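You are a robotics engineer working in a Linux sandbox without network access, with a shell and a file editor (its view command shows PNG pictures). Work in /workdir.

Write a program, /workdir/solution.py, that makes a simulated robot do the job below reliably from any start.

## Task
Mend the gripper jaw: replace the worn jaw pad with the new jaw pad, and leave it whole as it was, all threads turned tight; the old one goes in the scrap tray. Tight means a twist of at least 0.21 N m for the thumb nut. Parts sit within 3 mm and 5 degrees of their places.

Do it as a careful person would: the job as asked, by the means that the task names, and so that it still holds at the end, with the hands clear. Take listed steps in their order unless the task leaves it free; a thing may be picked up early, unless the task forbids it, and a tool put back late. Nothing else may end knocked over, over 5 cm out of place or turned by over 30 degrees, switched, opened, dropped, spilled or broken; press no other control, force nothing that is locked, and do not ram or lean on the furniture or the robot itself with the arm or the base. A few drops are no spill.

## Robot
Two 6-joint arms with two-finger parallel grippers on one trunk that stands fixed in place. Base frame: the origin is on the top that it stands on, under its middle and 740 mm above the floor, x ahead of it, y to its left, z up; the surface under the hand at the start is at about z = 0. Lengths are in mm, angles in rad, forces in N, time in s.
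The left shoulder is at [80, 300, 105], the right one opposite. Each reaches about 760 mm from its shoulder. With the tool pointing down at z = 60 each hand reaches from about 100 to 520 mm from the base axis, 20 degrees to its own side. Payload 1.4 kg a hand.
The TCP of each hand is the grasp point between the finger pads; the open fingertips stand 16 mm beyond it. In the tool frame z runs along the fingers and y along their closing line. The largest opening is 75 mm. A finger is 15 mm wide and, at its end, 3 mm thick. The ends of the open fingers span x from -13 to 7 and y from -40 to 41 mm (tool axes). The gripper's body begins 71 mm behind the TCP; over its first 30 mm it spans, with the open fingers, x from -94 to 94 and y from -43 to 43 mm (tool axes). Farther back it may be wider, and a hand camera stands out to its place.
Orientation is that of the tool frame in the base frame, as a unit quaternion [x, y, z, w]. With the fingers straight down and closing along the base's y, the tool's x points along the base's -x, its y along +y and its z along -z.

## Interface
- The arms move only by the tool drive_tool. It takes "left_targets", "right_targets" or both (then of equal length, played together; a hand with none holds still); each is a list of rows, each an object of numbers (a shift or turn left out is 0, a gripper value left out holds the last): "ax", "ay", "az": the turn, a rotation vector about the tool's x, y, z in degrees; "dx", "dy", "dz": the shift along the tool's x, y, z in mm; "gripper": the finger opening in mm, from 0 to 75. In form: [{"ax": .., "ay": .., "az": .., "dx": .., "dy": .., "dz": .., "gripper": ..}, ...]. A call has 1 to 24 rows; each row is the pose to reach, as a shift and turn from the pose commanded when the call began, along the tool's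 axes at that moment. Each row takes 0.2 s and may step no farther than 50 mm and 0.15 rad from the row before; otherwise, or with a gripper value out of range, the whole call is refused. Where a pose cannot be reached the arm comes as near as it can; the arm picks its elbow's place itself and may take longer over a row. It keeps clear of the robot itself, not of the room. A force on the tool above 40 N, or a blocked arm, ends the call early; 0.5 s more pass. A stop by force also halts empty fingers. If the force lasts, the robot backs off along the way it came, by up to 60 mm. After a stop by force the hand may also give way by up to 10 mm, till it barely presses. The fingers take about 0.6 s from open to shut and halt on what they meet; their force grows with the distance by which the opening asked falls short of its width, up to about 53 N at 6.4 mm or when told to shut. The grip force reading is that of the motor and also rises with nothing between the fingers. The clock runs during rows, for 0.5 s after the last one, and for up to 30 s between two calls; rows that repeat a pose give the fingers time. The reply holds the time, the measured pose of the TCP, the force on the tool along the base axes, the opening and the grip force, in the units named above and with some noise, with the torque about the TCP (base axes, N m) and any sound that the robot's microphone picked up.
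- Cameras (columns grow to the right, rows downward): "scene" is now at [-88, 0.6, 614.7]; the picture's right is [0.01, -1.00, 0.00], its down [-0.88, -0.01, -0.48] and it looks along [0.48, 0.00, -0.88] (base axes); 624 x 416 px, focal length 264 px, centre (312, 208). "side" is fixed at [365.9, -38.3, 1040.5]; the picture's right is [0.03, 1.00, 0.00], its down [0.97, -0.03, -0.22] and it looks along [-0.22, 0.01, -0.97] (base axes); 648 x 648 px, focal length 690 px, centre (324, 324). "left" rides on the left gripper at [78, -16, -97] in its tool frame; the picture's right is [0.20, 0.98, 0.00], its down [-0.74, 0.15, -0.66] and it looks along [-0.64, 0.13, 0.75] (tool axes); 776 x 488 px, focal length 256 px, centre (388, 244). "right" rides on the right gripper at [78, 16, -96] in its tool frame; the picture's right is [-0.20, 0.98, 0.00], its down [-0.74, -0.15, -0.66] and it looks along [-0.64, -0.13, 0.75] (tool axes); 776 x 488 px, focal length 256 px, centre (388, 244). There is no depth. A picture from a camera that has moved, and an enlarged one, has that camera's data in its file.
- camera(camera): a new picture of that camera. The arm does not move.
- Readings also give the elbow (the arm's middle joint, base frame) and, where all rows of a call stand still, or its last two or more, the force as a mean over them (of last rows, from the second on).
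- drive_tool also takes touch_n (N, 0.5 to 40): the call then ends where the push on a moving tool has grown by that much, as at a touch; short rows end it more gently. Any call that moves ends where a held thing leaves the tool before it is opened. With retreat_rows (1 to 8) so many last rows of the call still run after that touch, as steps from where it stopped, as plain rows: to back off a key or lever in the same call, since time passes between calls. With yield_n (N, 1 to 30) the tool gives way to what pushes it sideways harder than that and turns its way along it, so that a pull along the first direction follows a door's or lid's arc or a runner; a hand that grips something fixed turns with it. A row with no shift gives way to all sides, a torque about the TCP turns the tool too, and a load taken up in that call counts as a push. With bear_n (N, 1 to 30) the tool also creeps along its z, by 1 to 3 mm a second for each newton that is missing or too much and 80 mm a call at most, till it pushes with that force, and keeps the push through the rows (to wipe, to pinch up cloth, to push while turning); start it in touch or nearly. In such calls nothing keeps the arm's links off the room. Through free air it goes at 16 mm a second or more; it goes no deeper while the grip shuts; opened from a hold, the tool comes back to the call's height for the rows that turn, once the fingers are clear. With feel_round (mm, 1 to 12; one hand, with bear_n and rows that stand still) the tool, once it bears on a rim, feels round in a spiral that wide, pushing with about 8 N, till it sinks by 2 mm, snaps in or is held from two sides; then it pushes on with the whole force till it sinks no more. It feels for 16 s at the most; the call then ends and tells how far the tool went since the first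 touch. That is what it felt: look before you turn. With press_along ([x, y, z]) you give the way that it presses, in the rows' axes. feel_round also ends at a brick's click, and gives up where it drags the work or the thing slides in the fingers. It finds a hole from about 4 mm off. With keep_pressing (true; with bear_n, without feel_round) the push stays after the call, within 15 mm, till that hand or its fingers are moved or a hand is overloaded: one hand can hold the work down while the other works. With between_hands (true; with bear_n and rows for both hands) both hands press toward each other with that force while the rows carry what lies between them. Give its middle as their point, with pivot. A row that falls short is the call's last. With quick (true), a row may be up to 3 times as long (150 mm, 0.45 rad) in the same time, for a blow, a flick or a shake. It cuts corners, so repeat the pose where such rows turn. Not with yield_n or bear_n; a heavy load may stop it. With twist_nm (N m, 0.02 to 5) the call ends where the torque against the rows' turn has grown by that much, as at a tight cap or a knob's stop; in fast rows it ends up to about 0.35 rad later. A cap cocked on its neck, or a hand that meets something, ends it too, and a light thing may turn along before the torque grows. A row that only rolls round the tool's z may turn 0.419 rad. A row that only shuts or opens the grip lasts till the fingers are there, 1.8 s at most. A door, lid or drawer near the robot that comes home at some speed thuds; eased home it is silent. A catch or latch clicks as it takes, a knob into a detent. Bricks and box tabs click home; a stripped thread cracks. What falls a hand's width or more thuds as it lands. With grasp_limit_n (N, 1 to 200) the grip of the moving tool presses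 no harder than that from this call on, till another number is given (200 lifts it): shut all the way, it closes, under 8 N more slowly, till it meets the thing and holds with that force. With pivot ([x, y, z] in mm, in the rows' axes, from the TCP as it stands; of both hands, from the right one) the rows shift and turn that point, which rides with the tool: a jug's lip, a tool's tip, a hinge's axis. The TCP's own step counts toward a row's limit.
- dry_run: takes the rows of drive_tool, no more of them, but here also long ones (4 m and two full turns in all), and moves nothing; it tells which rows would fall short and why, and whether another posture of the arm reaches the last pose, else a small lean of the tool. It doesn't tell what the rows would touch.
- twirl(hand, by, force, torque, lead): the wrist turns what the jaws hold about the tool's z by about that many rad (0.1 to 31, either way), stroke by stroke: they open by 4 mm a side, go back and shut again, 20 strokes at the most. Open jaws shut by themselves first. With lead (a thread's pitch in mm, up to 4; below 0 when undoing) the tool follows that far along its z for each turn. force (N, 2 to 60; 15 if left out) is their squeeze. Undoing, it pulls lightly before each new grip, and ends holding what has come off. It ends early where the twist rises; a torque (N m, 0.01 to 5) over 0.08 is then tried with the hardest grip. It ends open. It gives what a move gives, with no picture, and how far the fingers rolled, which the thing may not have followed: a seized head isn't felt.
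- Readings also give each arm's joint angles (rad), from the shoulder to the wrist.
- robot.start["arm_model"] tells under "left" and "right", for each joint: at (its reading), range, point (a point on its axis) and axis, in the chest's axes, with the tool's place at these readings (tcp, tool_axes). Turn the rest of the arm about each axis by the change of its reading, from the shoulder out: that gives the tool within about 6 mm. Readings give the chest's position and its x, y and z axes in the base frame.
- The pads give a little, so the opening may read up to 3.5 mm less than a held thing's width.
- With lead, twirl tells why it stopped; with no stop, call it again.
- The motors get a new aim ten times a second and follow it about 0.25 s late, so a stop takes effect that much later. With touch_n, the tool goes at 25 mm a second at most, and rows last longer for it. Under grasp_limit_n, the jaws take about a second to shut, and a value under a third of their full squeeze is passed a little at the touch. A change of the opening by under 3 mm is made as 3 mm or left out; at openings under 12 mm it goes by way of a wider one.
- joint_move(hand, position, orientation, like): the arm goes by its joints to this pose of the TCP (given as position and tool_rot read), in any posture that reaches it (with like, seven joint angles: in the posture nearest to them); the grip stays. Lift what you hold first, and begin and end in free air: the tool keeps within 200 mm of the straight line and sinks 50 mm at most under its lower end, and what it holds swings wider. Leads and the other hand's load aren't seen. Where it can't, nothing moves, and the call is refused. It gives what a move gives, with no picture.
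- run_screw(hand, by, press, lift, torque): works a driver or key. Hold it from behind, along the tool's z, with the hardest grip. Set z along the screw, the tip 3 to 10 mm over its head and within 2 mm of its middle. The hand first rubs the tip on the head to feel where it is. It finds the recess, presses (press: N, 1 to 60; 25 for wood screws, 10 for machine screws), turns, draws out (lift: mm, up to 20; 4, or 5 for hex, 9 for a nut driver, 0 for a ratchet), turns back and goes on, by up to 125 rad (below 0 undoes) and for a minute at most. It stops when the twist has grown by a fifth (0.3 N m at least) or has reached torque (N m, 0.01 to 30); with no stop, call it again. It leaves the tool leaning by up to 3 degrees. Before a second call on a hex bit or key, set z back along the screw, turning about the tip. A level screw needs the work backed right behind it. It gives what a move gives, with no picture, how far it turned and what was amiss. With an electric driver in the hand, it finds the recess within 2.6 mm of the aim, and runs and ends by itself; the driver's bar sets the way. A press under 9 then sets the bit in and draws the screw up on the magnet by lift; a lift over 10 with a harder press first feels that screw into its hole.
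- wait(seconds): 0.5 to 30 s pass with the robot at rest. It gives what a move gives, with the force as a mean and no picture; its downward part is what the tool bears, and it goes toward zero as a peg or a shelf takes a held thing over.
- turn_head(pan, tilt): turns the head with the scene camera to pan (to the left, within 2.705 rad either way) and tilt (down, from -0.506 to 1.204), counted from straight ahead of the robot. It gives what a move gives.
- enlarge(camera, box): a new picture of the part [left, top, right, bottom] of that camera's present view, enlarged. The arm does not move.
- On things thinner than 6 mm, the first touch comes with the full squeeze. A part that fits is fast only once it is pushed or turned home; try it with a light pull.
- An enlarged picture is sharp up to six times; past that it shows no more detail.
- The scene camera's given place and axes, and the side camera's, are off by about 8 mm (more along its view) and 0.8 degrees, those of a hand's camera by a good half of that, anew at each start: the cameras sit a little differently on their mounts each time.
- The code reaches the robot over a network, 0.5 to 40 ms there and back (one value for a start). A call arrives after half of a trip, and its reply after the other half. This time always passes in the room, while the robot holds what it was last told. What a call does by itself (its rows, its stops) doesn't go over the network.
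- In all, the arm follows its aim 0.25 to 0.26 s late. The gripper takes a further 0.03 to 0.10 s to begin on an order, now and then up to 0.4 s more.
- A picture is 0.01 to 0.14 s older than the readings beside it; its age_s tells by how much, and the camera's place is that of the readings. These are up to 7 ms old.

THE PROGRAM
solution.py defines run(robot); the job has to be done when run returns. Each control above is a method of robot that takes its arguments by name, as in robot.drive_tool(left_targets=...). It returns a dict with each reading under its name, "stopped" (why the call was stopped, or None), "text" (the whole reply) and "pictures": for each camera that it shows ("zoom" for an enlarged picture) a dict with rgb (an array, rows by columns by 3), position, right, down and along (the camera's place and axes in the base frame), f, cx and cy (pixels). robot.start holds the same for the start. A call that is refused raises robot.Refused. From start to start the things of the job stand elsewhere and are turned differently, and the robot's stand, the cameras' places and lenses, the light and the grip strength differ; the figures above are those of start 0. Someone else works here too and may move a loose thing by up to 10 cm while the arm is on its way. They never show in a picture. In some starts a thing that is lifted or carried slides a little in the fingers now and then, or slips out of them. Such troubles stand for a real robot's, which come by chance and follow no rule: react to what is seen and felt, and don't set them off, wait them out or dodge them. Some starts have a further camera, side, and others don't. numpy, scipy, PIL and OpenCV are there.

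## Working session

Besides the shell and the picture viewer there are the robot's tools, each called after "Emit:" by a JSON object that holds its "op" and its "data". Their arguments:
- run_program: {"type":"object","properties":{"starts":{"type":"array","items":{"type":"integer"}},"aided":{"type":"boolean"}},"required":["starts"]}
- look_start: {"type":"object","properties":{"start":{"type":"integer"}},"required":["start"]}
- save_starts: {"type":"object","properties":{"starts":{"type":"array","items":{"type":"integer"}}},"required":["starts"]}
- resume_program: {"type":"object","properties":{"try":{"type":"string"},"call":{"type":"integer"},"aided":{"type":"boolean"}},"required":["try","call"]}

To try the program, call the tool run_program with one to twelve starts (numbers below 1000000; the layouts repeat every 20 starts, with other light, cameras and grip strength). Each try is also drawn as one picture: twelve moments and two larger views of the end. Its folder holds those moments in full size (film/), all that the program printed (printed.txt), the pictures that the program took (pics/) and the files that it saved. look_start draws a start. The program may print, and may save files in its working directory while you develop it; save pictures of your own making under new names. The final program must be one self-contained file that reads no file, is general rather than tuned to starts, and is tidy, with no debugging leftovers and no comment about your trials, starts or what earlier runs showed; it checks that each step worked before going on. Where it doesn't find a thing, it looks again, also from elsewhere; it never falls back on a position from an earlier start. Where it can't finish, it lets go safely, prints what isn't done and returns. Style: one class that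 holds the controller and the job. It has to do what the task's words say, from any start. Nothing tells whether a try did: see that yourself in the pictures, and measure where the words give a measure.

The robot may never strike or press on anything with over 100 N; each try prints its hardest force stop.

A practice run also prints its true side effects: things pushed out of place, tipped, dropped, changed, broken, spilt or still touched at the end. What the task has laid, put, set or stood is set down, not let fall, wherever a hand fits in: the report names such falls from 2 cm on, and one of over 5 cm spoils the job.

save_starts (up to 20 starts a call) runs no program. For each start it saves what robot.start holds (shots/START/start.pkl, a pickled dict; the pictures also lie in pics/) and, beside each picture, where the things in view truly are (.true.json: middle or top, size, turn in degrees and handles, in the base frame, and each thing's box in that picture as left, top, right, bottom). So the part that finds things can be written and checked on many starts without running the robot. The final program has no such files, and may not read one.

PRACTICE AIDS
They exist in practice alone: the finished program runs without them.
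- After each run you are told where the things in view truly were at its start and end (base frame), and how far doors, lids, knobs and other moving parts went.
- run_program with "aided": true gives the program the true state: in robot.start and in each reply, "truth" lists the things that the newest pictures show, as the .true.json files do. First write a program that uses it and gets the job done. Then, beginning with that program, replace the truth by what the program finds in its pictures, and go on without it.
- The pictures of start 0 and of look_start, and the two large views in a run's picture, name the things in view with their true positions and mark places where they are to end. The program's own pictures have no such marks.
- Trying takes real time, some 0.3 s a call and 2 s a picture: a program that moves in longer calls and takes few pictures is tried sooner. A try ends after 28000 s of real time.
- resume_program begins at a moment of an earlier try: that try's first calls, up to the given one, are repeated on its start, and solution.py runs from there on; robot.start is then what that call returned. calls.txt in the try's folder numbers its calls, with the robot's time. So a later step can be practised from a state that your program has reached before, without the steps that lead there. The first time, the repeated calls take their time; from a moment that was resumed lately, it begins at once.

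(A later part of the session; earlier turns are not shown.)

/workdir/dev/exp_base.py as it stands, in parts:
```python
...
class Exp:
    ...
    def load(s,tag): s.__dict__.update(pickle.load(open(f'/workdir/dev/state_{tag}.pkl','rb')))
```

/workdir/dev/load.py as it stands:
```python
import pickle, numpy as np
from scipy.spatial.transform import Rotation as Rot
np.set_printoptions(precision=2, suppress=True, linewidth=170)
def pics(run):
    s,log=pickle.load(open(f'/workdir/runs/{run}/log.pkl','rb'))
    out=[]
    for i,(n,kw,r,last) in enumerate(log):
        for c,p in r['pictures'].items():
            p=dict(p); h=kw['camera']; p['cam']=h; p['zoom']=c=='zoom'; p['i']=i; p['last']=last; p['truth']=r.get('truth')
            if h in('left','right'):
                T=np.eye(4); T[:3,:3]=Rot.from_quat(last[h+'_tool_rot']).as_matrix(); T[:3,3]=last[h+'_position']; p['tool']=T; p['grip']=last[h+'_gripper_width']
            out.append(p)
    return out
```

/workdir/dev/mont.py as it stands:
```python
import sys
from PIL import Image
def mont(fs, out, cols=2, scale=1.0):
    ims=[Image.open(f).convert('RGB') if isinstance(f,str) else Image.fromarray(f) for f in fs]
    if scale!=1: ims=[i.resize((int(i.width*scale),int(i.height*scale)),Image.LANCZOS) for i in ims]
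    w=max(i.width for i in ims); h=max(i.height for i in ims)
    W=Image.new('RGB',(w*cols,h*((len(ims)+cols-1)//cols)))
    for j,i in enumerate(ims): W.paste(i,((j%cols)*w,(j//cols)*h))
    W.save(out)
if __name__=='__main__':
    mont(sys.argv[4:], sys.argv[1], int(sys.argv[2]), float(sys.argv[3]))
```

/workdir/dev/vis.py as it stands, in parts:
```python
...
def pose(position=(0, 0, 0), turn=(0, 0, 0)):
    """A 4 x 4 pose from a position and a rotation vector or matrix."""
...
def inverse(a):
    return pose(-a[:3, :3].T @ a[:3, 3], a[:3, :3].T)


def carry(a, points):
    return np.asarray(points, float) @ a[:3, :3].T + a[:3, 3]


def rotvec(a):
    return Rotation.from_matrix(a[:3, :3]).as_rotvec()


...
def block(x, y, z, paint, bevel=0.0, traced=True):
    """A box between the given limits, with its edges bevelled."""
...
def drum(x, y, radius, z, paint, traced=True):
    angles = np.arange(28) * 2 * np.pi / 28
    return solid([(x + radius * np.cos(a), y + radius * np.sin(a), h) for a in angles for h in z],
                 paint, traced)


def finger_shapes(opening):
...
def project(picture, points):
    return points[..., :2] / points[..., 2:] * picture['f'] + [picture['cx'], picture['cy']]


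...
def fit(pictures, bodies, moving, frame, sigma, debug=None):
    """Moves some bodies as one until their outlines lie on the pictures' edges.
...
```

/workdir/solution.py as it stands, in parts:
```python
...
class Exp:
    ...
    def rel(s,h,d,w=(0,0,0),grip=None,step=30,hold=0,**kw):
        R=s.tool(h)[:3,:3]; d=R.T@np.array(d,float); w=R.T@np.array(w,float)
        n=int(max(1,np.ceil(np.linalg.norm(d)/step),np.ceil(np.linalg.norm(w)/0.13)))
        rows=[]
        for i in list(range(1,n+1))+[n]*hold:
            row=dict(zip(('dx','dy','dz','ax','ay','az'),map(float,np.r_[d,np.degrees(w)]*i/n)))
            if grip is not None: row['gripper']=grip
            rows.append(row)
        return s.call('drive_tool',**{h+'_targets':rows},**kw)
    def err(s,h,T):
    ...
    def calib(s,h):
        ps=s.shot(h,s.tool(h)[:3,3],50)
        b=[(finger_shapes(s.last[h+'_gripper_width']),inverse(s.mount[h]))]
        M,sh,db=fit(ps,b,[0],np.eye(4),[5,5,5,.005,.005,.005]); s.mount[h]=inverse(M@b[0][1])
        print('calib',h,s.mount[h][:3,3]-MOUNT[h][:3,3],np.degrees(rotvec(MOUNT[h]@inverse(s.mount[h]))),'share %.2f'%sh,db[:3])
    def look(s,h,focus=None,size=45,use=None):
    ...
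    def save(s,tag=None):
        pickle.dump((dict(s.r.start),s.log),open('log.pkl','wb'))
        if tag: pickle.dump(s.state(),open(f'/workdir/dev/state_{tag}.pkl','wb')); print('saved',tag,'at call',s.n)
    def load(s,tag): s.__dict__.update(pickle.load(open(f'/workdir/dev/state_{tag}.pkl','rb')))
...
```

Emit:
{"op": "run_program", "data": {"starts": [0], "aided": true}}

```text
start 0: the program ran to its end; ended at 223 s after 41 calls; force stops 0; side effects: jaw body is still touched; picture: runs/005_start0/film.png
truly, at the start (base frame, mm): new jaw pad middle [252.0, 298.0, 13.0], turned -57.0 degrees; clamp frame middle [250.0, -30.0, 38.0], turned -90.0 degrees; thumb nut middle [250.0, 60.0, 55.0], turned -90.0 degrees; thumb nut middle [250.0, -120.0, 55.0], turned -90.0 degrees; worn jaw pad middle [250.0, -30.0, 42.0], turned -90.0 degrees; jaw scrap top [260.0, -320.0, 4.0], turned -90.0 degrees; scrap tray middle [260.0, -320.0, 18.0], turned -90.0 degrees; marker pen middle [620.0, 440.0, 9.0], turned -75.0 degrees; leaflet middle [455.0, 8.0, 133.0], turned -86.0 degrees; folding rule middle [620.0, -510.0, 17.0], turned -97.0 degrees
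truly, at the end (base frame, mm): new jaw pad middle [252.0, 298.0, 13.0], turned -57.0 degrees; clamp frame middle [250.0, -30.0, 38.0], turned -90.0 degrees; thumb nut middle [250.0, 60.0, 55.0], turned 2.0 degrees; thumb nut middle [250.0, -120.0, 55.0], turned -90.0 degrees; worn jaw pad middle [250.0, -30.0, 42.0], turned -90.0 degrees; jaw scrap top [260.0, -320.0, 4.0], turned -90.0 degrees; scrap tray middle [260.0, -320.0, 18.0], turned -90.0 degrees; leaflet middle [455.0, 8.0, 133.0], turned -86.0 degrees; folding rule middle [620.0, -510.0, 17.0], turned -97.0 degrees
gers rolled: -0.052', 'strokes: 3', 'stopped: the arm has no room for the strokes'] | at [248.3   67.74  29.97] F [0.1, -2.3, 1.0] M [0.16, 0.02, -0.02] w 68.4 11.2 roll 2.054
dict_keys(['stopped', 'text', 't', 'left_position', 'left_tool_rot', 'left_force', 'left_moment', 'left_gripper_width', 'left_finger_force', 'left_joint angles', 'left_elbow', 'right_position', 'right_tool_rot', 'right_force', 'right_moment', 'right_gripper_width', 'right_finger_force', 'right_joint angles', 'right_elbow', 'chest position', 'chest axes', 'head pan, tilt', 'fingers rolled', 'strokes', 'truth', 'pictures'])
35 look left [248.83  67.68  30.55] tilt [-2.33 -0.81] fix [-1.17 -0.52  1.55] [-1.75  0.26  1.98] chg [ 0.53 -0.06  0.58] share 0.77 [0.08 0.11 0.18]
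[([250.0, 60.0, 55.0], 2.0, 0), ([250.0, -120.0, 55.0], -90.0, 0)]
36 ['t: 178.0', 'fingers rolled: -0.052', 'strokes: 3', 'stopped: the arm has no room for the strokes'] | at [249.13  71.68  29.95] F [-2.6, 0.8, 0.2] M [-0.29, -0.68, 0.16] w 66.9 15.9 roll 2.054
dict_keys(['stopped', 'text', 't', 'left_position', 'left_tool_rot', 'left_force', 'left_moment', 'left_gripper_width', 'left_finger_force', 'left_joint angles', 'left_elbow', 'right_position', 'right_tool_rot', 'right_force', 'right_moment', 'right_gripper_width', 'right_finger_force', 'right_joint angles', 'right_elbow', 'chest position', 'chest axes', 'head pan, tilt', 'fingers rolled', 'strokes', 'truth', 'pictures'])
38 look left [249.38  71.65  30.29] tilt [-2.22 -1.94] fix [-0.92 -0.55  1.89] [-1.79  0.28  1.75] chg [ 0.24 -0.03  0.35] share 0.81 [0.09 0.1  0.19]
[([250.0, 60.0, 55.0], 2.0, 0), ([250.0, -120.0, 55.0], -90.0, 0)]
39 ['t: 223.5', 'fingers rolled: -0.052', 'strokes: 3', 'stopped: the arm has no room for the strokes'] | at [249.98  74.35  28.49] F [1.2, -3.0, 0.9] M [0.17, 0.02, 0.07] w 65.7 11.3 roll 2.054
dict_keys(['stopped', 'text', 't', 'left_position', 'left_tool_rot', 'left_force', 'left_moment', 'left_gripper_width', 'left_finger_force', 'left_joint angles', 'left_elbow', 'right_position', 'right_tool_rot', 'right_force', 'right_moment', 'right_gripper_width', 'right_finger_force', 'right_joint angles', 'right_elbow', 'chest position', 'chest axes', 'head pan, tilt', 'fingers rolled', 'strokes', 'truth', 'pictures'])
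41 look left [249.61  74.26  28.67] tilt [-1.99 -3.61] fix [-1.29 -0.64  2.07] [-1.63  0.39  1.86] chg [-0.36 -0.08  0.18] share 0.83 [0.09 0.1  0.19]
[([250.0, 60.0, 55.0], 2.0, 0), ([250.0, -120.0, 55.0], -90.0, 0)]
```

```bash
cd /workdir; grep -v dict_keys runs/005_start0/printed.txt | head -26 | cut -c1-260; cat > dev/show.py <<'E'
import sys
from load import *
from mont import mont
run=sys.argv[1]; sc=float(sys.argv[2]); cols=int(sys.argv[3]); want=list(map(int,sys.argv[4:]))
P={p['i']+1:p for p in pics(run)}
if not want: print(list(P))
else: mont([P[i]['rgb'] for i in want],'/tmp/a.png',cols,sc)
E
cd dev; python3 show.py 005_start0 0.6 2 18 24 31 32
```

```text
1 go left [270. 296. 130.] miss [3.6 1.6 0.1] [-0.11 -0.11 -0.11] F [1.4, -0.4, -1.0]  0
calib left [7.95 4.3  1.  ] [-0.45 -0.25  0.27] share 1.00 [0.54 0.36 0.24]
4 go right [ 270. -296.  130.] miss [ 1.8 -0.6 -0.6] [ 0.11 -0.23  0.11] F [3.0, -1.1, 1.5]  0
calib right [-1.15 -0.46 -3.38] [ 0.24  0.35 -0.16] share 0.94 [0.58 0.34 0.24]
7 go left [250.  60. 102.] miss [-6.5 -1.2  0.6] [0.3  0.36 0.2 ] F [-2.4, 3.9, -1.7]  0
9 look left [240.68  57.62 102.04] tilt [-1.18 -0.99] fix [-2.82 -1.18 -0.56] [-1.26  0.84  2.23] chg [-2.82 -1.18 -0.56] share 0.85 [0.12 0.13 0.16]
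12 go left [250.  60.  87.] miss [ 1.58  0.52 -0.66] [ 0.14 -0.22 -0.03] F [2.4, -3.4, 0.4]  2
14 look left [250.27  59.77  85.96] tilt [-0.09  0.12] fix [-4.13 -1.93 -0.94] [-1.27  1.16  1.8 ] chg [-1.31 -0.75 -0.39] share 0.84 [0.1  0.11 0.16]
18 go left [250.  60.  62.] miss [-0.53  0.57 -0.74] [ 0.29 -0.1   0.06] F [-0.2, 0.3, 0.8]  3
20 look left [250.29  62.6   61.56] tilt [0.08 0.47] fix [-3.31  0.1  -0.64] [-1.09  1.17  2.08] chg [0.82 2.03 0.31] share 0.85 [0.09 0.09 0.13]
24 go left [250.  60.  62.] miss [-0.61 -0.   -0.24] [-0.06  0.16 -0.02] F [2.9, -5.5, 0.5]  3
26 look left [248.93  59.97  61.81] tilt [-0.06  0.19] fix [-3.77  0.07 -0.59] [-0.85  1.07  2.01] chg [-0.46 -0.03  0.05] share 0.85 [0.09 0.09 0.14]
27 ['t: 15.9'] | at [249.03  60.47  61.71] F [0.5, -1.6, -0.9] M [0.01, -0.05, -0.01] w 50.1 0.1 roll -0.031
28 ['t: 17.4'] | at [249.03  60.47  61.71] F [0.7, -1.2, 1.1] M [0.05, 0.02, 0.0] w 50.1 0.2 roll -0.031
29 ['t: 18.9'] | at [248.93  60.47  61.71] F [-0.2, 0.0, 1.0] M [0.04, 0.01, 0.01] w 50.1 0.0 roll -0.031
saved nut0 at call 29
30 ['t: 81.5', 'fingers rolled: -1.78', 'strokes: 4'] | at [247.33  64.77  38.11] F [-0.6, 0.5, 0.0] M [0.0, -0.02, 0.03] w 75.0 0.0 roll 2.058
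32 look left [249.4   64.24  39.67] tilt [-0.45 -0.85] fix [-1.7  -0.46  0.97] [-1.85  0.26  1.84] chg [ 2.07 -0.53  1.56] share 0.80 [0.07 0.11 0.17]
[([250.0, 60.0, 55.0], 2.0, 0), ([250.0, -120.0, 55.0], -90.0, 0)]
33 ['t: 130.6', 'fingers rolled: -0.052', 'strokes: 3', 'stopped: the arm has no room for the strokes'] | at [248.3   67.74  29.97] F [0.1, -2.3, 1.0] M [0.16, 0.02, -0.02] w 68.4 11.2 roll 2.054
35 look left [248.83  67.68  30.55] tilt [-2.33 -0.81] fix [-1.17 -0.52  1.55] [-1.75  0.26  1.98] chg [ 0.53 -0.06  0.58] share 0.77 [0.08 0.11 0.18]
[([250.0, 60.0, 55.0], 2.0, 0), ([250.0, -120.0, 55.0], -90.0, 0)]
36 ['t: 178.0', 'fingers rolled: -0.052', 'strokes: 3', 'stopped: the arm has no room for the strokes'] | at [249.13  71.68  29.95] F [-2.6, 0.8, 0.2] M [-0.29, -0.68, 0.16] w 66.9 15.9 roll 2.054
38 look left [249.38  71.65  30.29] tilt [-2.22 -1.94] fix [-0.92 -0.55  1.89] [-1.79  0.28  1.75] chg [ 0.24 -0.03  0.35] share 0.81 [0.09 0.1  0.19]
[([250.0, 60.0, 55.0], 2.0, 0), ([250.0, -120.0, 55.0], -90.0, 0)]
39 ['t: 223.5', 'fingers rolled: -0.052', 'strokes: 3', 'stopped: the arm has no room for the strokes'] | at [249.98  74.35  28.49] F [1.2, -3.0, 0.9] M [0.17, 0.02, 0.07] w 65.7 11.3 roll 2.054Traceback (most recent call last):
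  File "/workdir/dev/show.py", line 7, in <module>
    else: mont([P[i]['rgb'] for i in want],'/tmp/a.png',cols,sc)
                ~^^^
KeyError: 18
```

```bash
cd /workdir/dev; python3 show.py 005_start0 0.6 2 25 26 31 32; ls ../runs/005_start0/film; python3 - <<'E'
import pickle
s,log=pickle.load(open('/workdir/runs/005_start0/log.pkl','rb'))
print(log[28][2]['text'][:420]); print(log[29][1]); print(log[29][2]['text'])
E
python3 mont.py /tmp/b.png 3 0.8 ../runs/005_start0/film/0[1-6]*
```

```text
00_0s.png
01_6s.png
02_6s.png
03_11s.png
04_17s.png
05_81s.png
06_81s.png
07_131s.png
08_178s.png
09_223s.png
10_223s.png
11_223s.png
t: 18.9
left_position: [252.7, 60.4, 62.3]
left_tool_rot: [0.455, 0.891, 0.013, 0.004]
left_force: [-0.2, 0.0, 1.0]
left_mean force: [0.86, -1.06, -0.09]
left_moment: [0.04, 0.01, 0.01]
left_gripper_width: 50.1
left_finger_force: 0.0
left_joint angles: [0.913, 0.332, 0.0, 1.688, 1.127, 1.597, -0.031]
left_elbow: [124.9, 216.0, 355.0]
right_position: [271.5, -296.5, 129.2]
right_tool_rot: [-0.001, 1.0, 0.001, 0.001]
r
{'hand': 'left', 'by': -12.57, 'lead': -1.0, 'torque': 1.0}
t: 81.5
left_position: [251.1, 64.7, 38.7]
left_tool_rot: [-0.603, 0.798, 0.008, 0.004]
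left_force: [-0.6, 0.5, 0.0]
left_mean force: [-0.77, -0.13, -0.14]
left_moment: [0.0, -0.02, 0.03]
left_gripper_width: 75.0
left_finger_force: 0.0
left_joint angles: [0.766, 0.105, 0.0, 2.063, 0.99, 1.581, 2.058]
left_elbow: [94.1, 267.1, 368.2]
right_position: [271.1, -296.8, 129.2]
right_tool_rot: [-0.001, 1.0, 0.001, 0.001]
right_force: [0.0, 0.0, 0.5]
right_mean force: [0.01, 0.08, 0.23]
right_moment: [0.03, -0.03, 0.01]
right_gripper_width: 75.0
right_finger_force: 0.1
right_joint angles: [0.012, -0.066, 0.0, 1.873, 1.333, 1.569, 0.01]
right_elbow: [63.0, -300.1, 368.0]
chest position: [-0.1, 0.0, 104.9]
chest axes: [[1.0, 0.0, 0.0], [0.0, 1.0, 0.0], [0.0, 0.0, 1.0]]
head pan, tilt: [0.009, 1.07]
fingers rolled: -1.78
strokes: 4
```

View /tmp/a.png

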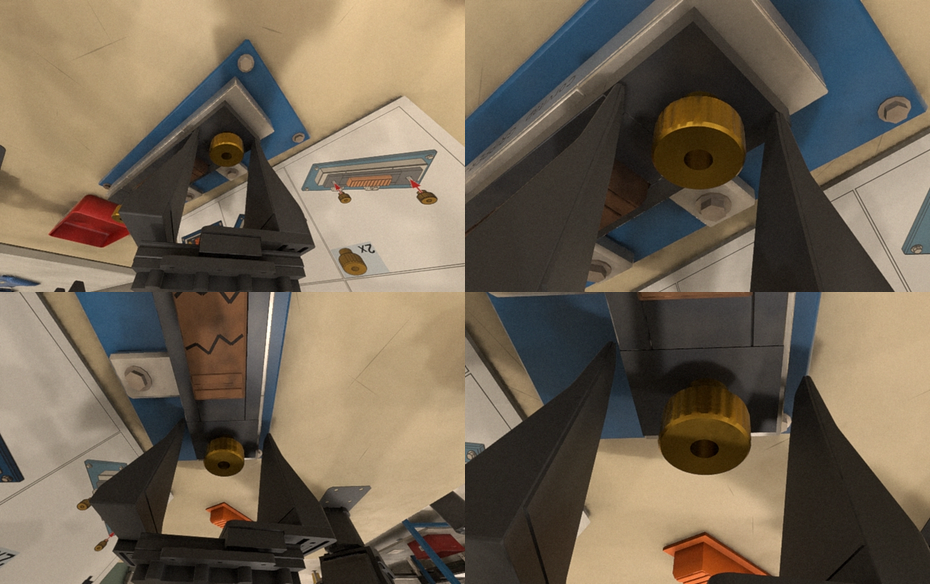

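View /tmp/b.png

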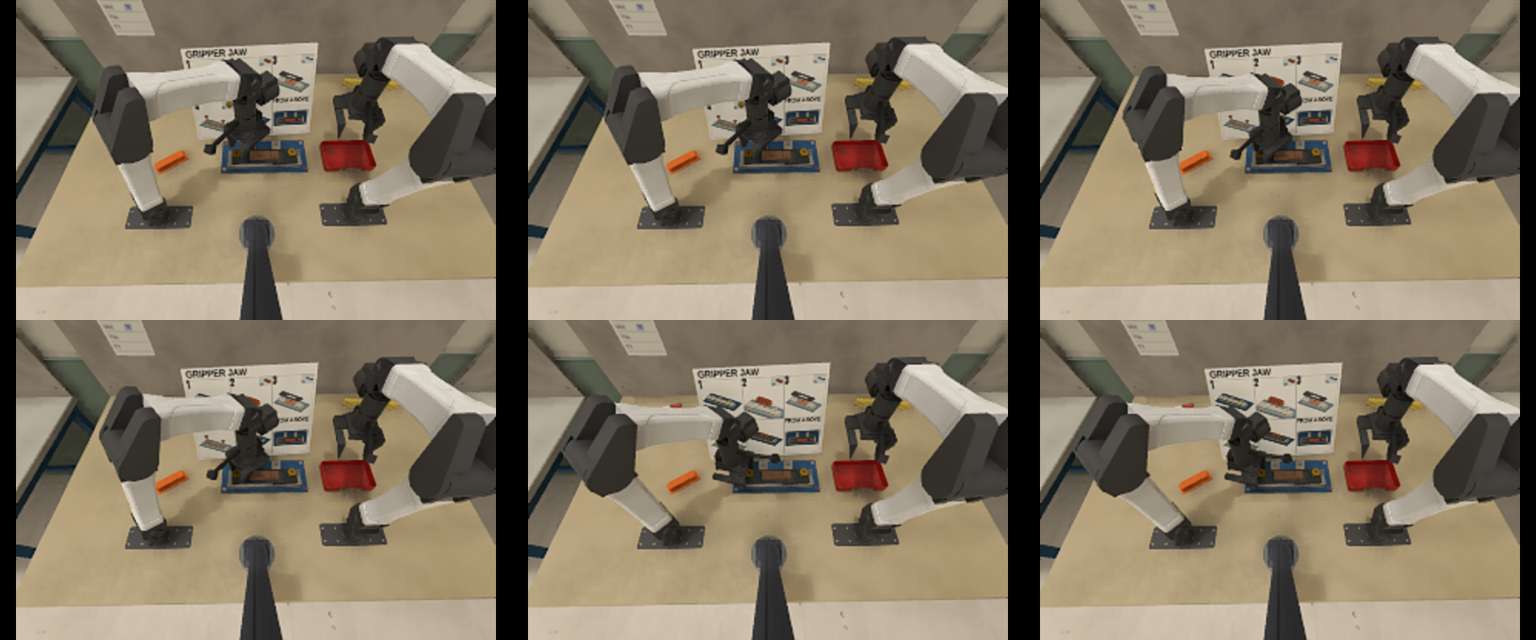

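```bash
cd /workdir/dev; cat > kin1.py <<'E'
from load import *
from vis import *
def chain(m,q):
    T=np.eye(4); pts=[];ax=[]
    for i in(0,1,3,4,5,6):
        a=np.array(m['axis'][i]); a/=np.linalg.norm(a); p=np.array(m['point'][i])+[0,0,105]
        pts.append(carry(T,p)); ax.append(T[:3,:3]@a)
        T=T@pose(p)@pose(turn=a*(q[i]-m['at'][i]))@pose(-p)
    return T@pose(np.array(m['tcp'])+[0,0,105],rotvec(np.array(m['tool_axes']).T)),np.array(pts),np.array(ax)
res=pickle.load(open('/tmp/poses.pkl','rb'))
for run in('004_start0','004_start3'):
    st,log=pickle.load(open(f'/workdir/runs/{run}/log.pkl','rb')); P=pics(run)
    for h in('left','right'):
        m=st['arm_model'][h]; A=[];B=[];fk=[];SG=[];BL=[]
        for r,j,F,hand,true in res:
            p=P[j]
            if r!=run or p['cam']!=h: continue
            q=p['last'][h+'_joint angles']; T,pts,ax=chain(m,q); fk.append(T[:3,3]-p['tool'][:3,3])
            qp=log[p['i']-2][3][h+'_joint angles']; sg=np.sign(np.array(q)-qp)[[0,1,3,4,5,6]]
            J=np.vstack([np.cross(ax,T[:3,3]-pts).T,ax.T*150])
            tq=np.array([np.cross((pts[4]+T[:3,3])/2-pts[i],[0,0,-1])@ax[i] for i in range(6)])/300
            A.append(J); SG.append((J*tq)[:,1:3]); BL.append(J*sg)
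            B.append(np.r_[true[:3,3]-p['tool'][:3,3],rotvec(true@inverse(p['tool']))*150])
        A,B,SG,BL=np.vstack(A),np.hstack(B),np.vstack(SG),np.vstack(BL); n=len(B)//6
        print(run,h,'fk err',abs(np.array(fk)).max(0))
        base=np.tile(np.vstack([np.eye(3),np.zeros((3,3))]),(n,1))*100
        for name,M in(('off',A),('off+sag',np.hstack([A,SG])),('off+sag+base',np.hstack([A,SG,base])),('+backlash',np.hstack([A,SG,base,BL]))):
            x=np.linalg.solve(M.T@M+np.eye(M.shape[1])*100,M.T@B); r=(B-M@x).reshape(-1,6)
            print('  ',name,'rms',np.sqrt((r**2).mean(0))*[1,1,1,.38,.38,.38],np.degrees(x))
E
python3 kin1.py
```

```text
004_start0 left fk err [0.37 0.36 0.7 ]
   off rms [0.5  0.54 1.48 0.3  0.21 0.17] [-0.45 -0.01  0.24  0.01 -1.51  1.7 ]
   off+sag rms [0.49 0.49 0.75 0.25 0.23 0.17] [-0.45 -2.03 -0.6  -0.09 -1.51  1.7   1.65  1.17]
   off+sag+base rms [0.49 0.44 0.75 0.25 0.23 0.17] [-0.44 -1.92  0.24 -0.65 -1.51  1.71  1.61  0.76 -0.02  0.09  1.49]
   +backlash rms [0.48 0.39 0.65 0.24 0.23 0.11] [-0.55 -1.64  0.75 -0.63 -1.51  1.61  1.58 -0.17 -0.71  0.38  1.64 -0.06 -0.06  0.01 -0.01 -0.01 -0.1 ]
004_start0 right fk err [0.54 0.35 0.44]
   off rms [1.15 0.7  1.31 0.29 0.33 0.17] [ 1.65 -0.02 -0.22 -0.58  2.83  3.54]
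   off+sag rms [1.11 0.75 0.66 0.28 0.35 0.17] [ 1.65 -1.92 -1.56 -0.62  2.83  3.54  1.85  1.65]
   off+sag+base rms [0.56 0.58 0.65 0.28 0.34 0.17] [ 0.81 -2.01 -0.76 -1.5   2.85  2.71  1.9   1.8  -1.9   1.99  2.23]
   +backlash rms [0.5  0.6  0.58 0.28 0.35 0.12] [ 0.81 -1.81 -0.17 -1.3   2.86  2.71  1.9   0.64 -2.29  1.62  1.83 -0.05 -0.02  0.05  0.01 -0.06 -0.07]
004_start3 left fk err [0.45 0.37 0.66]
   off rms [0.59 0.46 1.08 0.31 0.21 0.22] [ 0.01 -0.03  0.24  0.16  0.54  4.35]
   off+sag rms [0.57 0.42 0.54 0.3  0.22 0.22] [ 0.   -1.53 -0.93  0.08  0.53  4.35  1.22  1.5 ]
   off+sag+base rms [0.59 0.4  0.54 0.3  0.22 0.22] [ 0.01 -1.51 -0.63 -0.11  0.53  4.35  1.22  1.37  0.02  0.01  0.51]
   +backlash rms [0.51 0.33 0.47 0.28 0.22 0.19] [-0.07 -1.4   0.48  0.08  0.54  4.28  1.23 -0.36 -0.42  0.11  0.1  -0.02 -0.04  0.03 -0.07 -0.02 -0.1 ]
004_start3 right fk err [0.39 0.35 0.32]
   off rms [0.82 1.05 1.54 0.23 0.27 0.22] [ 1.25 -1.2   0.93 -1.59  0.3   3.17]
   off+sag rms [0.75 1.09 0.52 0.21 0.29 0.22] [ 1.25 -3.54 -0.31 -1.65  0.3   3.17  2.26  1.58]
   off+sag+base rms [0.47 0.33 0.47 0.19 0.27 0.21] [ 0.16 -1.32 -1.73 -2.18  0.3   2.1   1.29  2.38 -4.72 -0.24  1.84]
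   +backlash rms [0.45 0.3  0.42 0.2  0.26 0.11] [ 0.21 -0.95 -1.1  -2.16  0.3   2.12  1.22  1.25 -5.19 -0.86  1.88 -0.08 -0.05  0.01 -0.04 -0.02 -0.11]
```

```bash
cd /workdir/dev; cat > exp_base.py <<'E'
import sys; sys.path.insert(0,'/workdir/dev')
from vis import *
import pickle, time
np.set_printoptions(precision=2, suppress=True, linewidth=170)
def upright(yaw, lean=0):
    c, s = np.cos(np.radians(yaw)), np.sin(np.radians(yaw))
    return np.array([[c, s, 0], [s, -c, 0], [0, 0, -1.]])@pose(turn=(0,-np.radians(lean),0))[:3,:3]
FIXTURE=[block((-45,85),(-150,150),(0,10),'blue',1.8), block((-30,30),(-125,125),(10,33),'steel',.7)]+[block((30,76),(k*45-16,k*45+16),(10,23),'steel',2.7) for k in(1,-1)]
FRAME=[block((-26,26),(k*50,k*110),(0,10),'black') for k in(1,-1)]+[block((k*16,k*26),(-50,50),(0,10),'black') for k in(1,-1)]
NUT=[drum(0,0,14,(11,24),'brass'),drum(0,0,7.6,(0,11),'brass')]
def PAD(paint): return [block((-22,22),(-56,56),(0,4),paint),block((-14.4,14.4),(-48.4,48.4),(4,24.4),paint)]
MOUNT={'left':pose((78.2,-16.2,-95.9),rotvec(np.array([[0.2029,0.9792,0],[-0.7385,0.153,-0.6567],[-0.643,0.1334,0.7542]]).T)),
       'right':pose((78.2,16.2,-95.9),rotvec(np.array([[-0.2029,0.9792,0],[-0.7385,-0.153,-0.6567],[-0.643,-0.1334,0.7542]]).T))}
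JOINTS=[0,1,3,4,5,6]
def gap(a,b): return np.r_[b[:3,3]-a[:3,3],rotvec(b[:3,:3]@a[:3,:3].T)]
def nudge(a,e): return pose(a[:3,3]+e[:3],pose(turn=e[3:])[:3,:3]@a[:3,:3])
LOCAL=np.array([.7,.7,.7,.005,.005,.005])
class Exp:
    def __init__(s,robot):
        s.r=robot; s.last=robot.start; s.log=[]; s.n=0
        s.mount=dict(MOUNT); s.model=robot.start.get('arm_model')
        s.x={h:np.r_[np.zeros(4),-.025,0,0,.025,.015,np.zeros(8)][[0,4,1,2,3,5,7,8,9,10,11,12,13,14,15,16,16]] for h in MOUNT}
        s.P={h:np.diag(np.r_[.015,.015,.02,.025,.04,.06,.008,.008,5,5,3,LOCAL]**2) for h in MOUNT}
        s.parts={}; s.held={}
    def setup(s,x,y):
        F=pose((x,y,0)); s.parts=dict(fixture=[FIXTURE,F],frame=[FRAME,F@pose((0,0,33))],nutleft=[NUT,F@pose((0,90,43))],nutright=[NUT,F@pose((0,-90,43))],old=[PAD('brown'),F@pose((0,0,29))])
    def call(s,name,**kw):
        r=getattr(s.r,name)(**kw); s.n+=1
        if 'left_position' in r: s.last=r
        s.log.append((name,kw,dict(r),dict(s.last,pictures=None)))
        return r
    def truth(s,name):
        t=s.log[-1][2].get('truth'); t=t['things'] if isinstance(t,dict) else t
        return [(x['centre'],x['yaw'],x['tilt']) for x in t or [] if x['name']==name]
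    def chain(s,h,q):
        m=s.model[h]; T=pose((0,0,105)); pts=[];ax=[]
        for i,v in zip(JOINTS,q):
            a=np.array(m['axis'][i]); a/=np.linalg.norm(a); p=np.array(m['point'][i])
            pts.append(carry(T,p)); ax.append(T[:3,:3]@a); R=pose(turn=a*(v-m['at'][i])); R[:3,3]=p-R[:3,:3]@p; T=T@R
        T=T@pose(m['tcp'],rotvec(np.array(m['tool_axes']).T)); pts=np.array(pts); ax=np.array(ax)
        J=np.vstack([np.cross(ax,T[:3,3]-pts).T,ax.T])
        tq=(np.cross((pts[4]+T[:3,3])/2-pts,[0,0,-1])*ax).sum(1)/300
        return T,J,np.hstack([J,(J*tq)[:,1:3],np.eye(6)[:,:3],np.eye(6)])
    def q(s,h): return np.array(s.last[h+'_joint angles'])[JOINTS]
    def solve(s,h,T,q):
        for i in range(30):
            R,J,A=s.chain(h,q); e=gap(nudge(R,A@s.x[h]),T); w=np.array([1,1,1,200,200,200])
            if np.linalg.norm(e*w)<.05: break
            Jw=J*w[:,None]; d=np.linalg.solve(Jw.T@Jw+np.eye(6)*25,Jw.T@(e*w)); q=q+d/max(1,abs(d).max()/.4)
        return q,A@s.x[h]
    def read(s,h): return pose(s.last[h+'_position'],Rotation.from_quat(s.last[h+'_tool_rot']).as_matrix())
    def tool(s,h): return nudge(s.read(h),s.chain(h,s.q(h))[2]@s.x[h])
    def path(s,h,poses,grip=None,hold=0,**kw):
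        q=s.q(h); rows=[]; back=inverse(s.read(h))
        for T in poses:
            q,e=s.solve(h,T,q); rel=back@nudge(T,-e)
            row=dict(zip(('dx','dy','dz','ax','ay','az'),map(float,np.r_[rel[:3,3],np.degrees(rotvec(rel))])))
            if grip is not None: row['gripper']=grip
            rows.append(row)
        return s.call('drive_tool',**{h+'_targets':rows+rows[-1:]*hold},**kw)
    def line(s,h,T,step=30,**kw):
        t=s.tool(h); e=gap(t,T); n=int(max(1,np.ceil(np.linalg.norm(e[:3])/step),np.ceil(np.linalg.norm(e[3:])/.13)))
        return s.path(h,[nudge(t,e*i/n) for i in range(1,n+1)],**kw)
    def rel(s,h,d,**kw): return s.line(h,nudge(s.tool(h),np.r_[d,0,0,0]),**kw)
    def grip(s,h,g,hold=0,**kw): return s.call('drive_tool',**{h+'_targets':[dict(gripper=g)]*(1+hold)},**kw)
    def roll(s,h,a,dz=0,step=.4,grip=None,**kw):
        n=int(np.ceil(abs(a)/step)); rows=[dict(az=float(np.degrees(a)*i/n),dz=dz*i/n) for i in range(1,n+1)]
        if grip is not None:
            for r in rows: r['gripper']=grip
        return s.call('drive_tool',**{h+'_targets':rows},**kw)
    def go(s,h,T,tries=1,tol=.7,quiet=False,**kw):
        r=s.last
        for i in range(tries):
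            e=gap(s.tool(h),T)
            if i and np.linalg.norm(e[:3])<tol and np.linalg.norm(e[3:])<.01: break
            r=s.line(h,T,**kw)
        e=gap(T,s.tool(h))
        if not quiet: print(s.n,'go',h,T[:3,3],'miss',e[:3],np.degrees(e[3:]),'F',r[h+'_force'],r['stopped'] or '',i)
        return r
    def shot(s,h,focus=None,size=None):
        ps=[dict(s.call('camera',camera=h)['pictures'][h])]
        if focus is not None:
            X=carry(inverse(s.tool(h)@s.mount[h]),focus); u=project(ps[0],X); r=np.clip(size*ps[0]['f']/X[2],41,200)
            u=np.clip(u,[r*1.59,r],[776-r*1.59,488-r])
            ps.append(dict(s.call('enlarge',camera=h,box=[int(x) for x in np.r_[u-[r*1.59,r],u+[r*1.59,r]]])['pictures']['zoom']))
        return ps
    def bodies(s,h):
        W=inverse(s.tool(h)@s.mount[h]); names=list(s.parts)+['fingers']
        b=[(sh,W@T) for sh,T in s.parts.values()]+[(finger_shapes(s.last[h+'_gripper_width']),inverse(s.mount[h]))]
        if h in s.held: names.append('held'); b.append((s.held[h][0],inverse(s.mount[h])@s.held[h][1]))
        return names,b,W
    def calib(s,h):
        ps=s.shot(h,s.tool(h)[:3,3],50)
        b=[(finger_shapes(s.last[h+'_gripper_width']),inverse(s.mount[h]))]
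        M,sh,db=fit(ps,b,[0],np.eye(4),[5,5,5,.005,.005,.005]); s.mount[h]=inverse(M@b[0][1])
        print('calib',h,s.mount[h][:3,3]-MOUNT[h][:3,3],np.degrees(rotvec(MOUNT[h]@inverse(s.mount[h]))),'share %.2f'%sh,db[:3])
    def look(s,h,focus=None,size=45,use=None,find=None,fsig=(3,3,3,.03,.03,.03)):
        ps=s.shot(h,focus,size); names,b,W=s.bodies(h)
        if h in s.held:
            M,sh,db=fit(ps,b,[len(b)-1],b[-1][1],s.held[h][2]); b[-1]=(b[-1][0],M@b[-1][1]); s.held[h][1]=s.mount[h]@b[-1][1]
            print('   held',s.held[h][1][:3,3],'axis',np.degrees(s.held[h][1][:2,2]),'share %.2f'%sh,db[:3],np.degrees(db[3:]))
        mv=[i for i,n in enumerate(names) if n in(use or s.parts) and n!=find]
        A=s.chain(h,s.q(h))[2]; P=s.P[h]; P[11:,11:]+=np.diag(LOCAL**2); t=s.tool(h)
        M,sh,db=fit(ps,b,mv,W@pose(t[:3,3]),2*np.sqrt(np.diag(A@P@A.T)))
        e=gap(t,inverse(M@W)@inverse(s.mount[h]))
        if sh>.4:
            K=P@A.T@np.linalg.inv(A@P@A.T+np.diag(db**2)); s.x[h]=s.x[h]+K@e; s.P[h]=P-K@A@P
        true=s.tool(h)
        print(s.n,'look',h,true[:3,3],'tilt',np.degrees(true[:2,2]),'chg',e[:3],np.degrees(e[3:]),'share %.2f'%sh,db[:3])
        if h in s.held: T=true@s.held[h][1]; print('   held at',T[:3,3],'tilt',np.degrees(T[:2,2]),'yaw %.1f'%np.degrees(np.arctan2(T[1,0],T[0,0])))
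        if find:
            names,b,W=s.bodies(h); i=names.index(find); M,sh,db=fit(ps,b,[i],b[i][1],fsig); T=s.parts[find][1]=inverse(W)@M@b[i][1]
            print('   ',find,T[:3,3],'tilt',np.degrees(T[:2,2]),'yaw %.1f'%np.degrees(np.arctan2(T[1,0],T[0,0])),'share %.2f'%sh,db[:3],np.degrees(db[3:]))
        return ps
    def brief(s,r,h,tag=''):
        extra=[l for l in r['text'].split('\n') if not l.startswith(('left_','right_','chest','head','left j','right j'))]
        print(s.n,tag,' '.join(extra),'| at',s.tool(h)[:3,3],'F',r[h+'_force'],'M',r[h+'_moment'],'w',r[h+'_gripper_width'],r[h+'_finger_force'],'roll',r[h+'_joint angles'][6])
    def state(s): return dict(mount=s.mount,x=s.x,P=s.P,parts=s.parts,held=s.held,model=s.model,n0=s.n+getattr(s,'n0',0))
    def save(s,tag=None):
        pickle.dump((dict(s.r.start),s.log),open('log.pkl','wb'))
        if tag: pickle.dump(s.state(),open(f'/workdir/dev/state_{tag}.pkl','wb')); print('saved',tag,'at call',s.state()['n0'])
    def load(s,tag): s.__dict__.update(pickle.load(open(f'/workdir/dev/state_{tag}.pkl','rb')))
E
cat > e4.py <<'E'
def run(robot):
    s=Exp(robot); s.setup(250,-30); h='left'
    print(s.x)
    try:
        for k,y in(('left',296),('right',-296)):
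            s.go(k,pose((270,y,130),upright(180))); s.calib(k)
        N=np.array([250,60,62.])
        s.go(h,pose(N+[0,0,40],upright(128)),grip=46); s.look(h,N)
        s.go(h,pose(N+[0,0,30],upright(45)),2); s.look(h,N)
        s.go(h,pose(N,upright(45)),4); s.look(h,N)
        s.go(h,pose(N,upright(45)),4)
        s.save('nut0')
        for i in range(16):
            s.brief(s.grip(h,0,grasp_limit_n=40),h,'shut')
            r=s.path(h,[pose(N+[0,0,.6*k/22],upright(45+170*k/22)) for k in range(1,23)]); s.brief(r,h,'turn')
            s.brief(s.rel(h,[0,0,4]),h,'pull')
            s.look(h,N,find='nutleft'); print(s.truth('thumb nut'))
            z=s.parts['nutleft'][1][2,3]
            if z>43+16 or z-N[2]+19>2.5: break
            N[2]=z+19
            s.brief(s.rel(h,[0,0,-4]),h,'back')
            s.grip(h,44)
            s.brief(s.roll(h,np.radians(170)),h,'return')
            s.go(h,pose(N,upright(45)),3,tol=1)
    finally: s.save('nut1')
E
cat exp_base.py e4.py > ../solution.py
```

```text
(no output)
```

Emit:
{"op": "run_program", "data": {"starts": [0], "aided": true}}

```text
start 0: the program ran to its end; ended at 226 s after 195 calls; force stops 0; side effects: none; picture: runs/006_start0/film.png
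truly, at the start (base frame, mm): new jaw pad middle [252.0, 298.0, 13.0], turned -57.0 degrees; clamp frame middle [250.0, -30.0, 38.0], turned -90.0 degrees; thumb nut middle [250.0, 60.0, 55.0], turned -90.0 degrees; thumb nut middle [250.0, -120.0, 55.0], turned -90.0 degrees; worn jaw pad middle [250.0, -30.0, 42.0], turned -90.0 degrees; jaw scrap top [260.0, -320.0, 4.0], turned -90.0 degrees; scrap tray middle [260.0, -320.0, 18.0], turned -90.0 degrees; marker pen middle [620.0, 440.0, 9.0], turned -75.0 degrees; leaflet middle [455.0, 8.0, 133.0], turned -86.0 degrees; folding rule middle [620.0, -510.0, 17.0], turned -97.0 degrees
truly, at the end (base frame, mm): new jaw pad middle [252.0, 298.0, 13.0], turned -57.0 degrees; clamp frame middle [250.0, -31.0, 38.0], turned -90.0 degrees; thumb nut middle [250.0, 60.0, 62.0], turned 103.0 degrees; thumb nut middle [250.0, -120.0, 55.0], turned -90.0 degrees; worn jaw pad middle [250.0, -30.0, 42.0], turned -90.0 degrees; jaw scrap top [260.0, -320.0, 4.0], turned -90.0 degrees; scrap tray middle [260.0, -320.0, 18.0], turned -90.0 degrees; leaflet middle [455.0, 8.0, 133.0], turned -86.0 degrees; folding rule middle [620.0, -510.0, 17.0], turned -97.0 degrees
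13 -0.17] [ 0.11 -0.14 -0.16] share 0.85 [0.13 0.1  0.13]
    nutleft [250.09  60.46  49.77] tilt [-0.17 -0.09] yaw -0.2 share 0.90 [0.42 0.44 0.42] [1.1  1.02 1.63]
[([250.0, 60.0, 63.0], 123.0, 2), ([250.0, -120.0, 55.0], -90.0, 0)]
169 back t: 194.8 | at [251.81  60.31  69.81] F [3.3, -3.2, 1.8] M [0.14, 0.03, 0.0] w 27.3 36.2 roll 1.344
171 return t: 198.7 | at [249.39  62.13  66.75] F [2.3, -1.6, 2.4] M [0.08, 0.11, 0.05] w 44.1 0.0 roll -1.34
173 go left [250.    60.    68.77] miss [-0.12  0.23  0.84] [-0.08 -0.1  -0.25] F [-0.5, 0.6, -1.4]  2
174 shut t: 201.6 | at [249.47  59.81  69.33] F [0.3, -1.2, 0.6] M [0.01, 0.0, -0.01] w 26.7 36.5 roll -1.344
175 turn t: 206.6 | at [251.13  60.09  68.85] F [-0.2, 0.6, 0.4] M [-0.05, 0.01, -0.04] w 26.7 36.2 roll 1.342
176 pull t: 207.3 | at [251.45  60.67  69.86] F [-0.8, 0.0, -1.6] M [-0.03, -0.06, 0.01] w 26.7 36.8 roll 1.34
178 look left [251.38  60.57  70.08] tilt [0.53 0.66] chg [-0.07 -0.1   0.22] [-0.04 -0.04 -0.05] share 0.86 [0.13 0.1  0.13]
    nutleft [250.51  60.29  50.88] tilt [-0.06  0.1 ] yaw -0.2 share 0.93 [0.45 0.44 0.44] [1.1  1.07 1.65]
[([250.0, 60.0, 64.0], -67.0, 1), ([250.0, -120.0, 55.0], -90.0, 0)]
179 back t: 208.2 | at [251.47  60.48  69.38] F [3.4, -3.0, 0.5] M [0.12, 0.01, -0.01] w 26.7 36.4 roll 1.34
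181 return t: 211.2 | at [248.61  63.68  66.45] F [-1.1, 0.0, -1.0] M [-0.07, -0.02, 0.06] w 43.5 0.0 roll -1.342
184 go left [250.    60.    69.88] miss [-0.78 -0.16  0.73] [-0.08 -0.25 -0.39] F [2.0, -2.0, -0.2]  2
185 shut t: 214.7 | at [248.82  60.14  70.44] F [-0.7, 1.0, -1.0] M [-0.05, -0.05, 0.0] w 27.0 37.6 roll -1.342
186 turn t: 219.6 | at [251.5   60.66  69.9 ] F [1.9, -1.1, 0.3] M [-0.01, 0.02, -0.01] w 27.0 36.6 roll 1.342
187 pull t: 220.3 | at [250.4   61.25  70.01] F [-0.1, 1.4, -2.4] M [-0.03, -0.05, -0.04] w 27.0 36.1 roll 1.34
189 look left [250.84  60.9   69.89] tilt [0.1 0.7] chg [ 0.45 -0.36 -0.12] [-0.2  -0.    0.14] share 0.87 [0.13 0.11 0.13]
    nutleft [250.11  60.75  49.6 ] tilt [-0.02  0.07] yaw -0.2 share 0.94 [0.45 0.48 0.47] [1.19 1.1  1.65]
[([250.0, 60.0, 62.0], 103.0, 1), ([250.0, -120.0, 55.0], -90.0, 0)]
190 back t: 221.3 | at [251.23  60.51  69.89] F [1.5, 0.0, 1.9] M [-0.02, -0.05, -0.03] w 27.0 36.2 roll 1.342
192 return t: 224.3 | at [248.77  65.42  68.37] F [1.5, -1.8, -0.2] M [-0.02, -0.02, 0.02] w 43.8 0.2 roll -1.344
195 go left [250.   60.   68.6] miss [ 0.35 -1.21  0.49] [-0.51 -0.23 -0.01] F [0.9, 0.0, -0.3]  2
saved nut1 at call 195
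```

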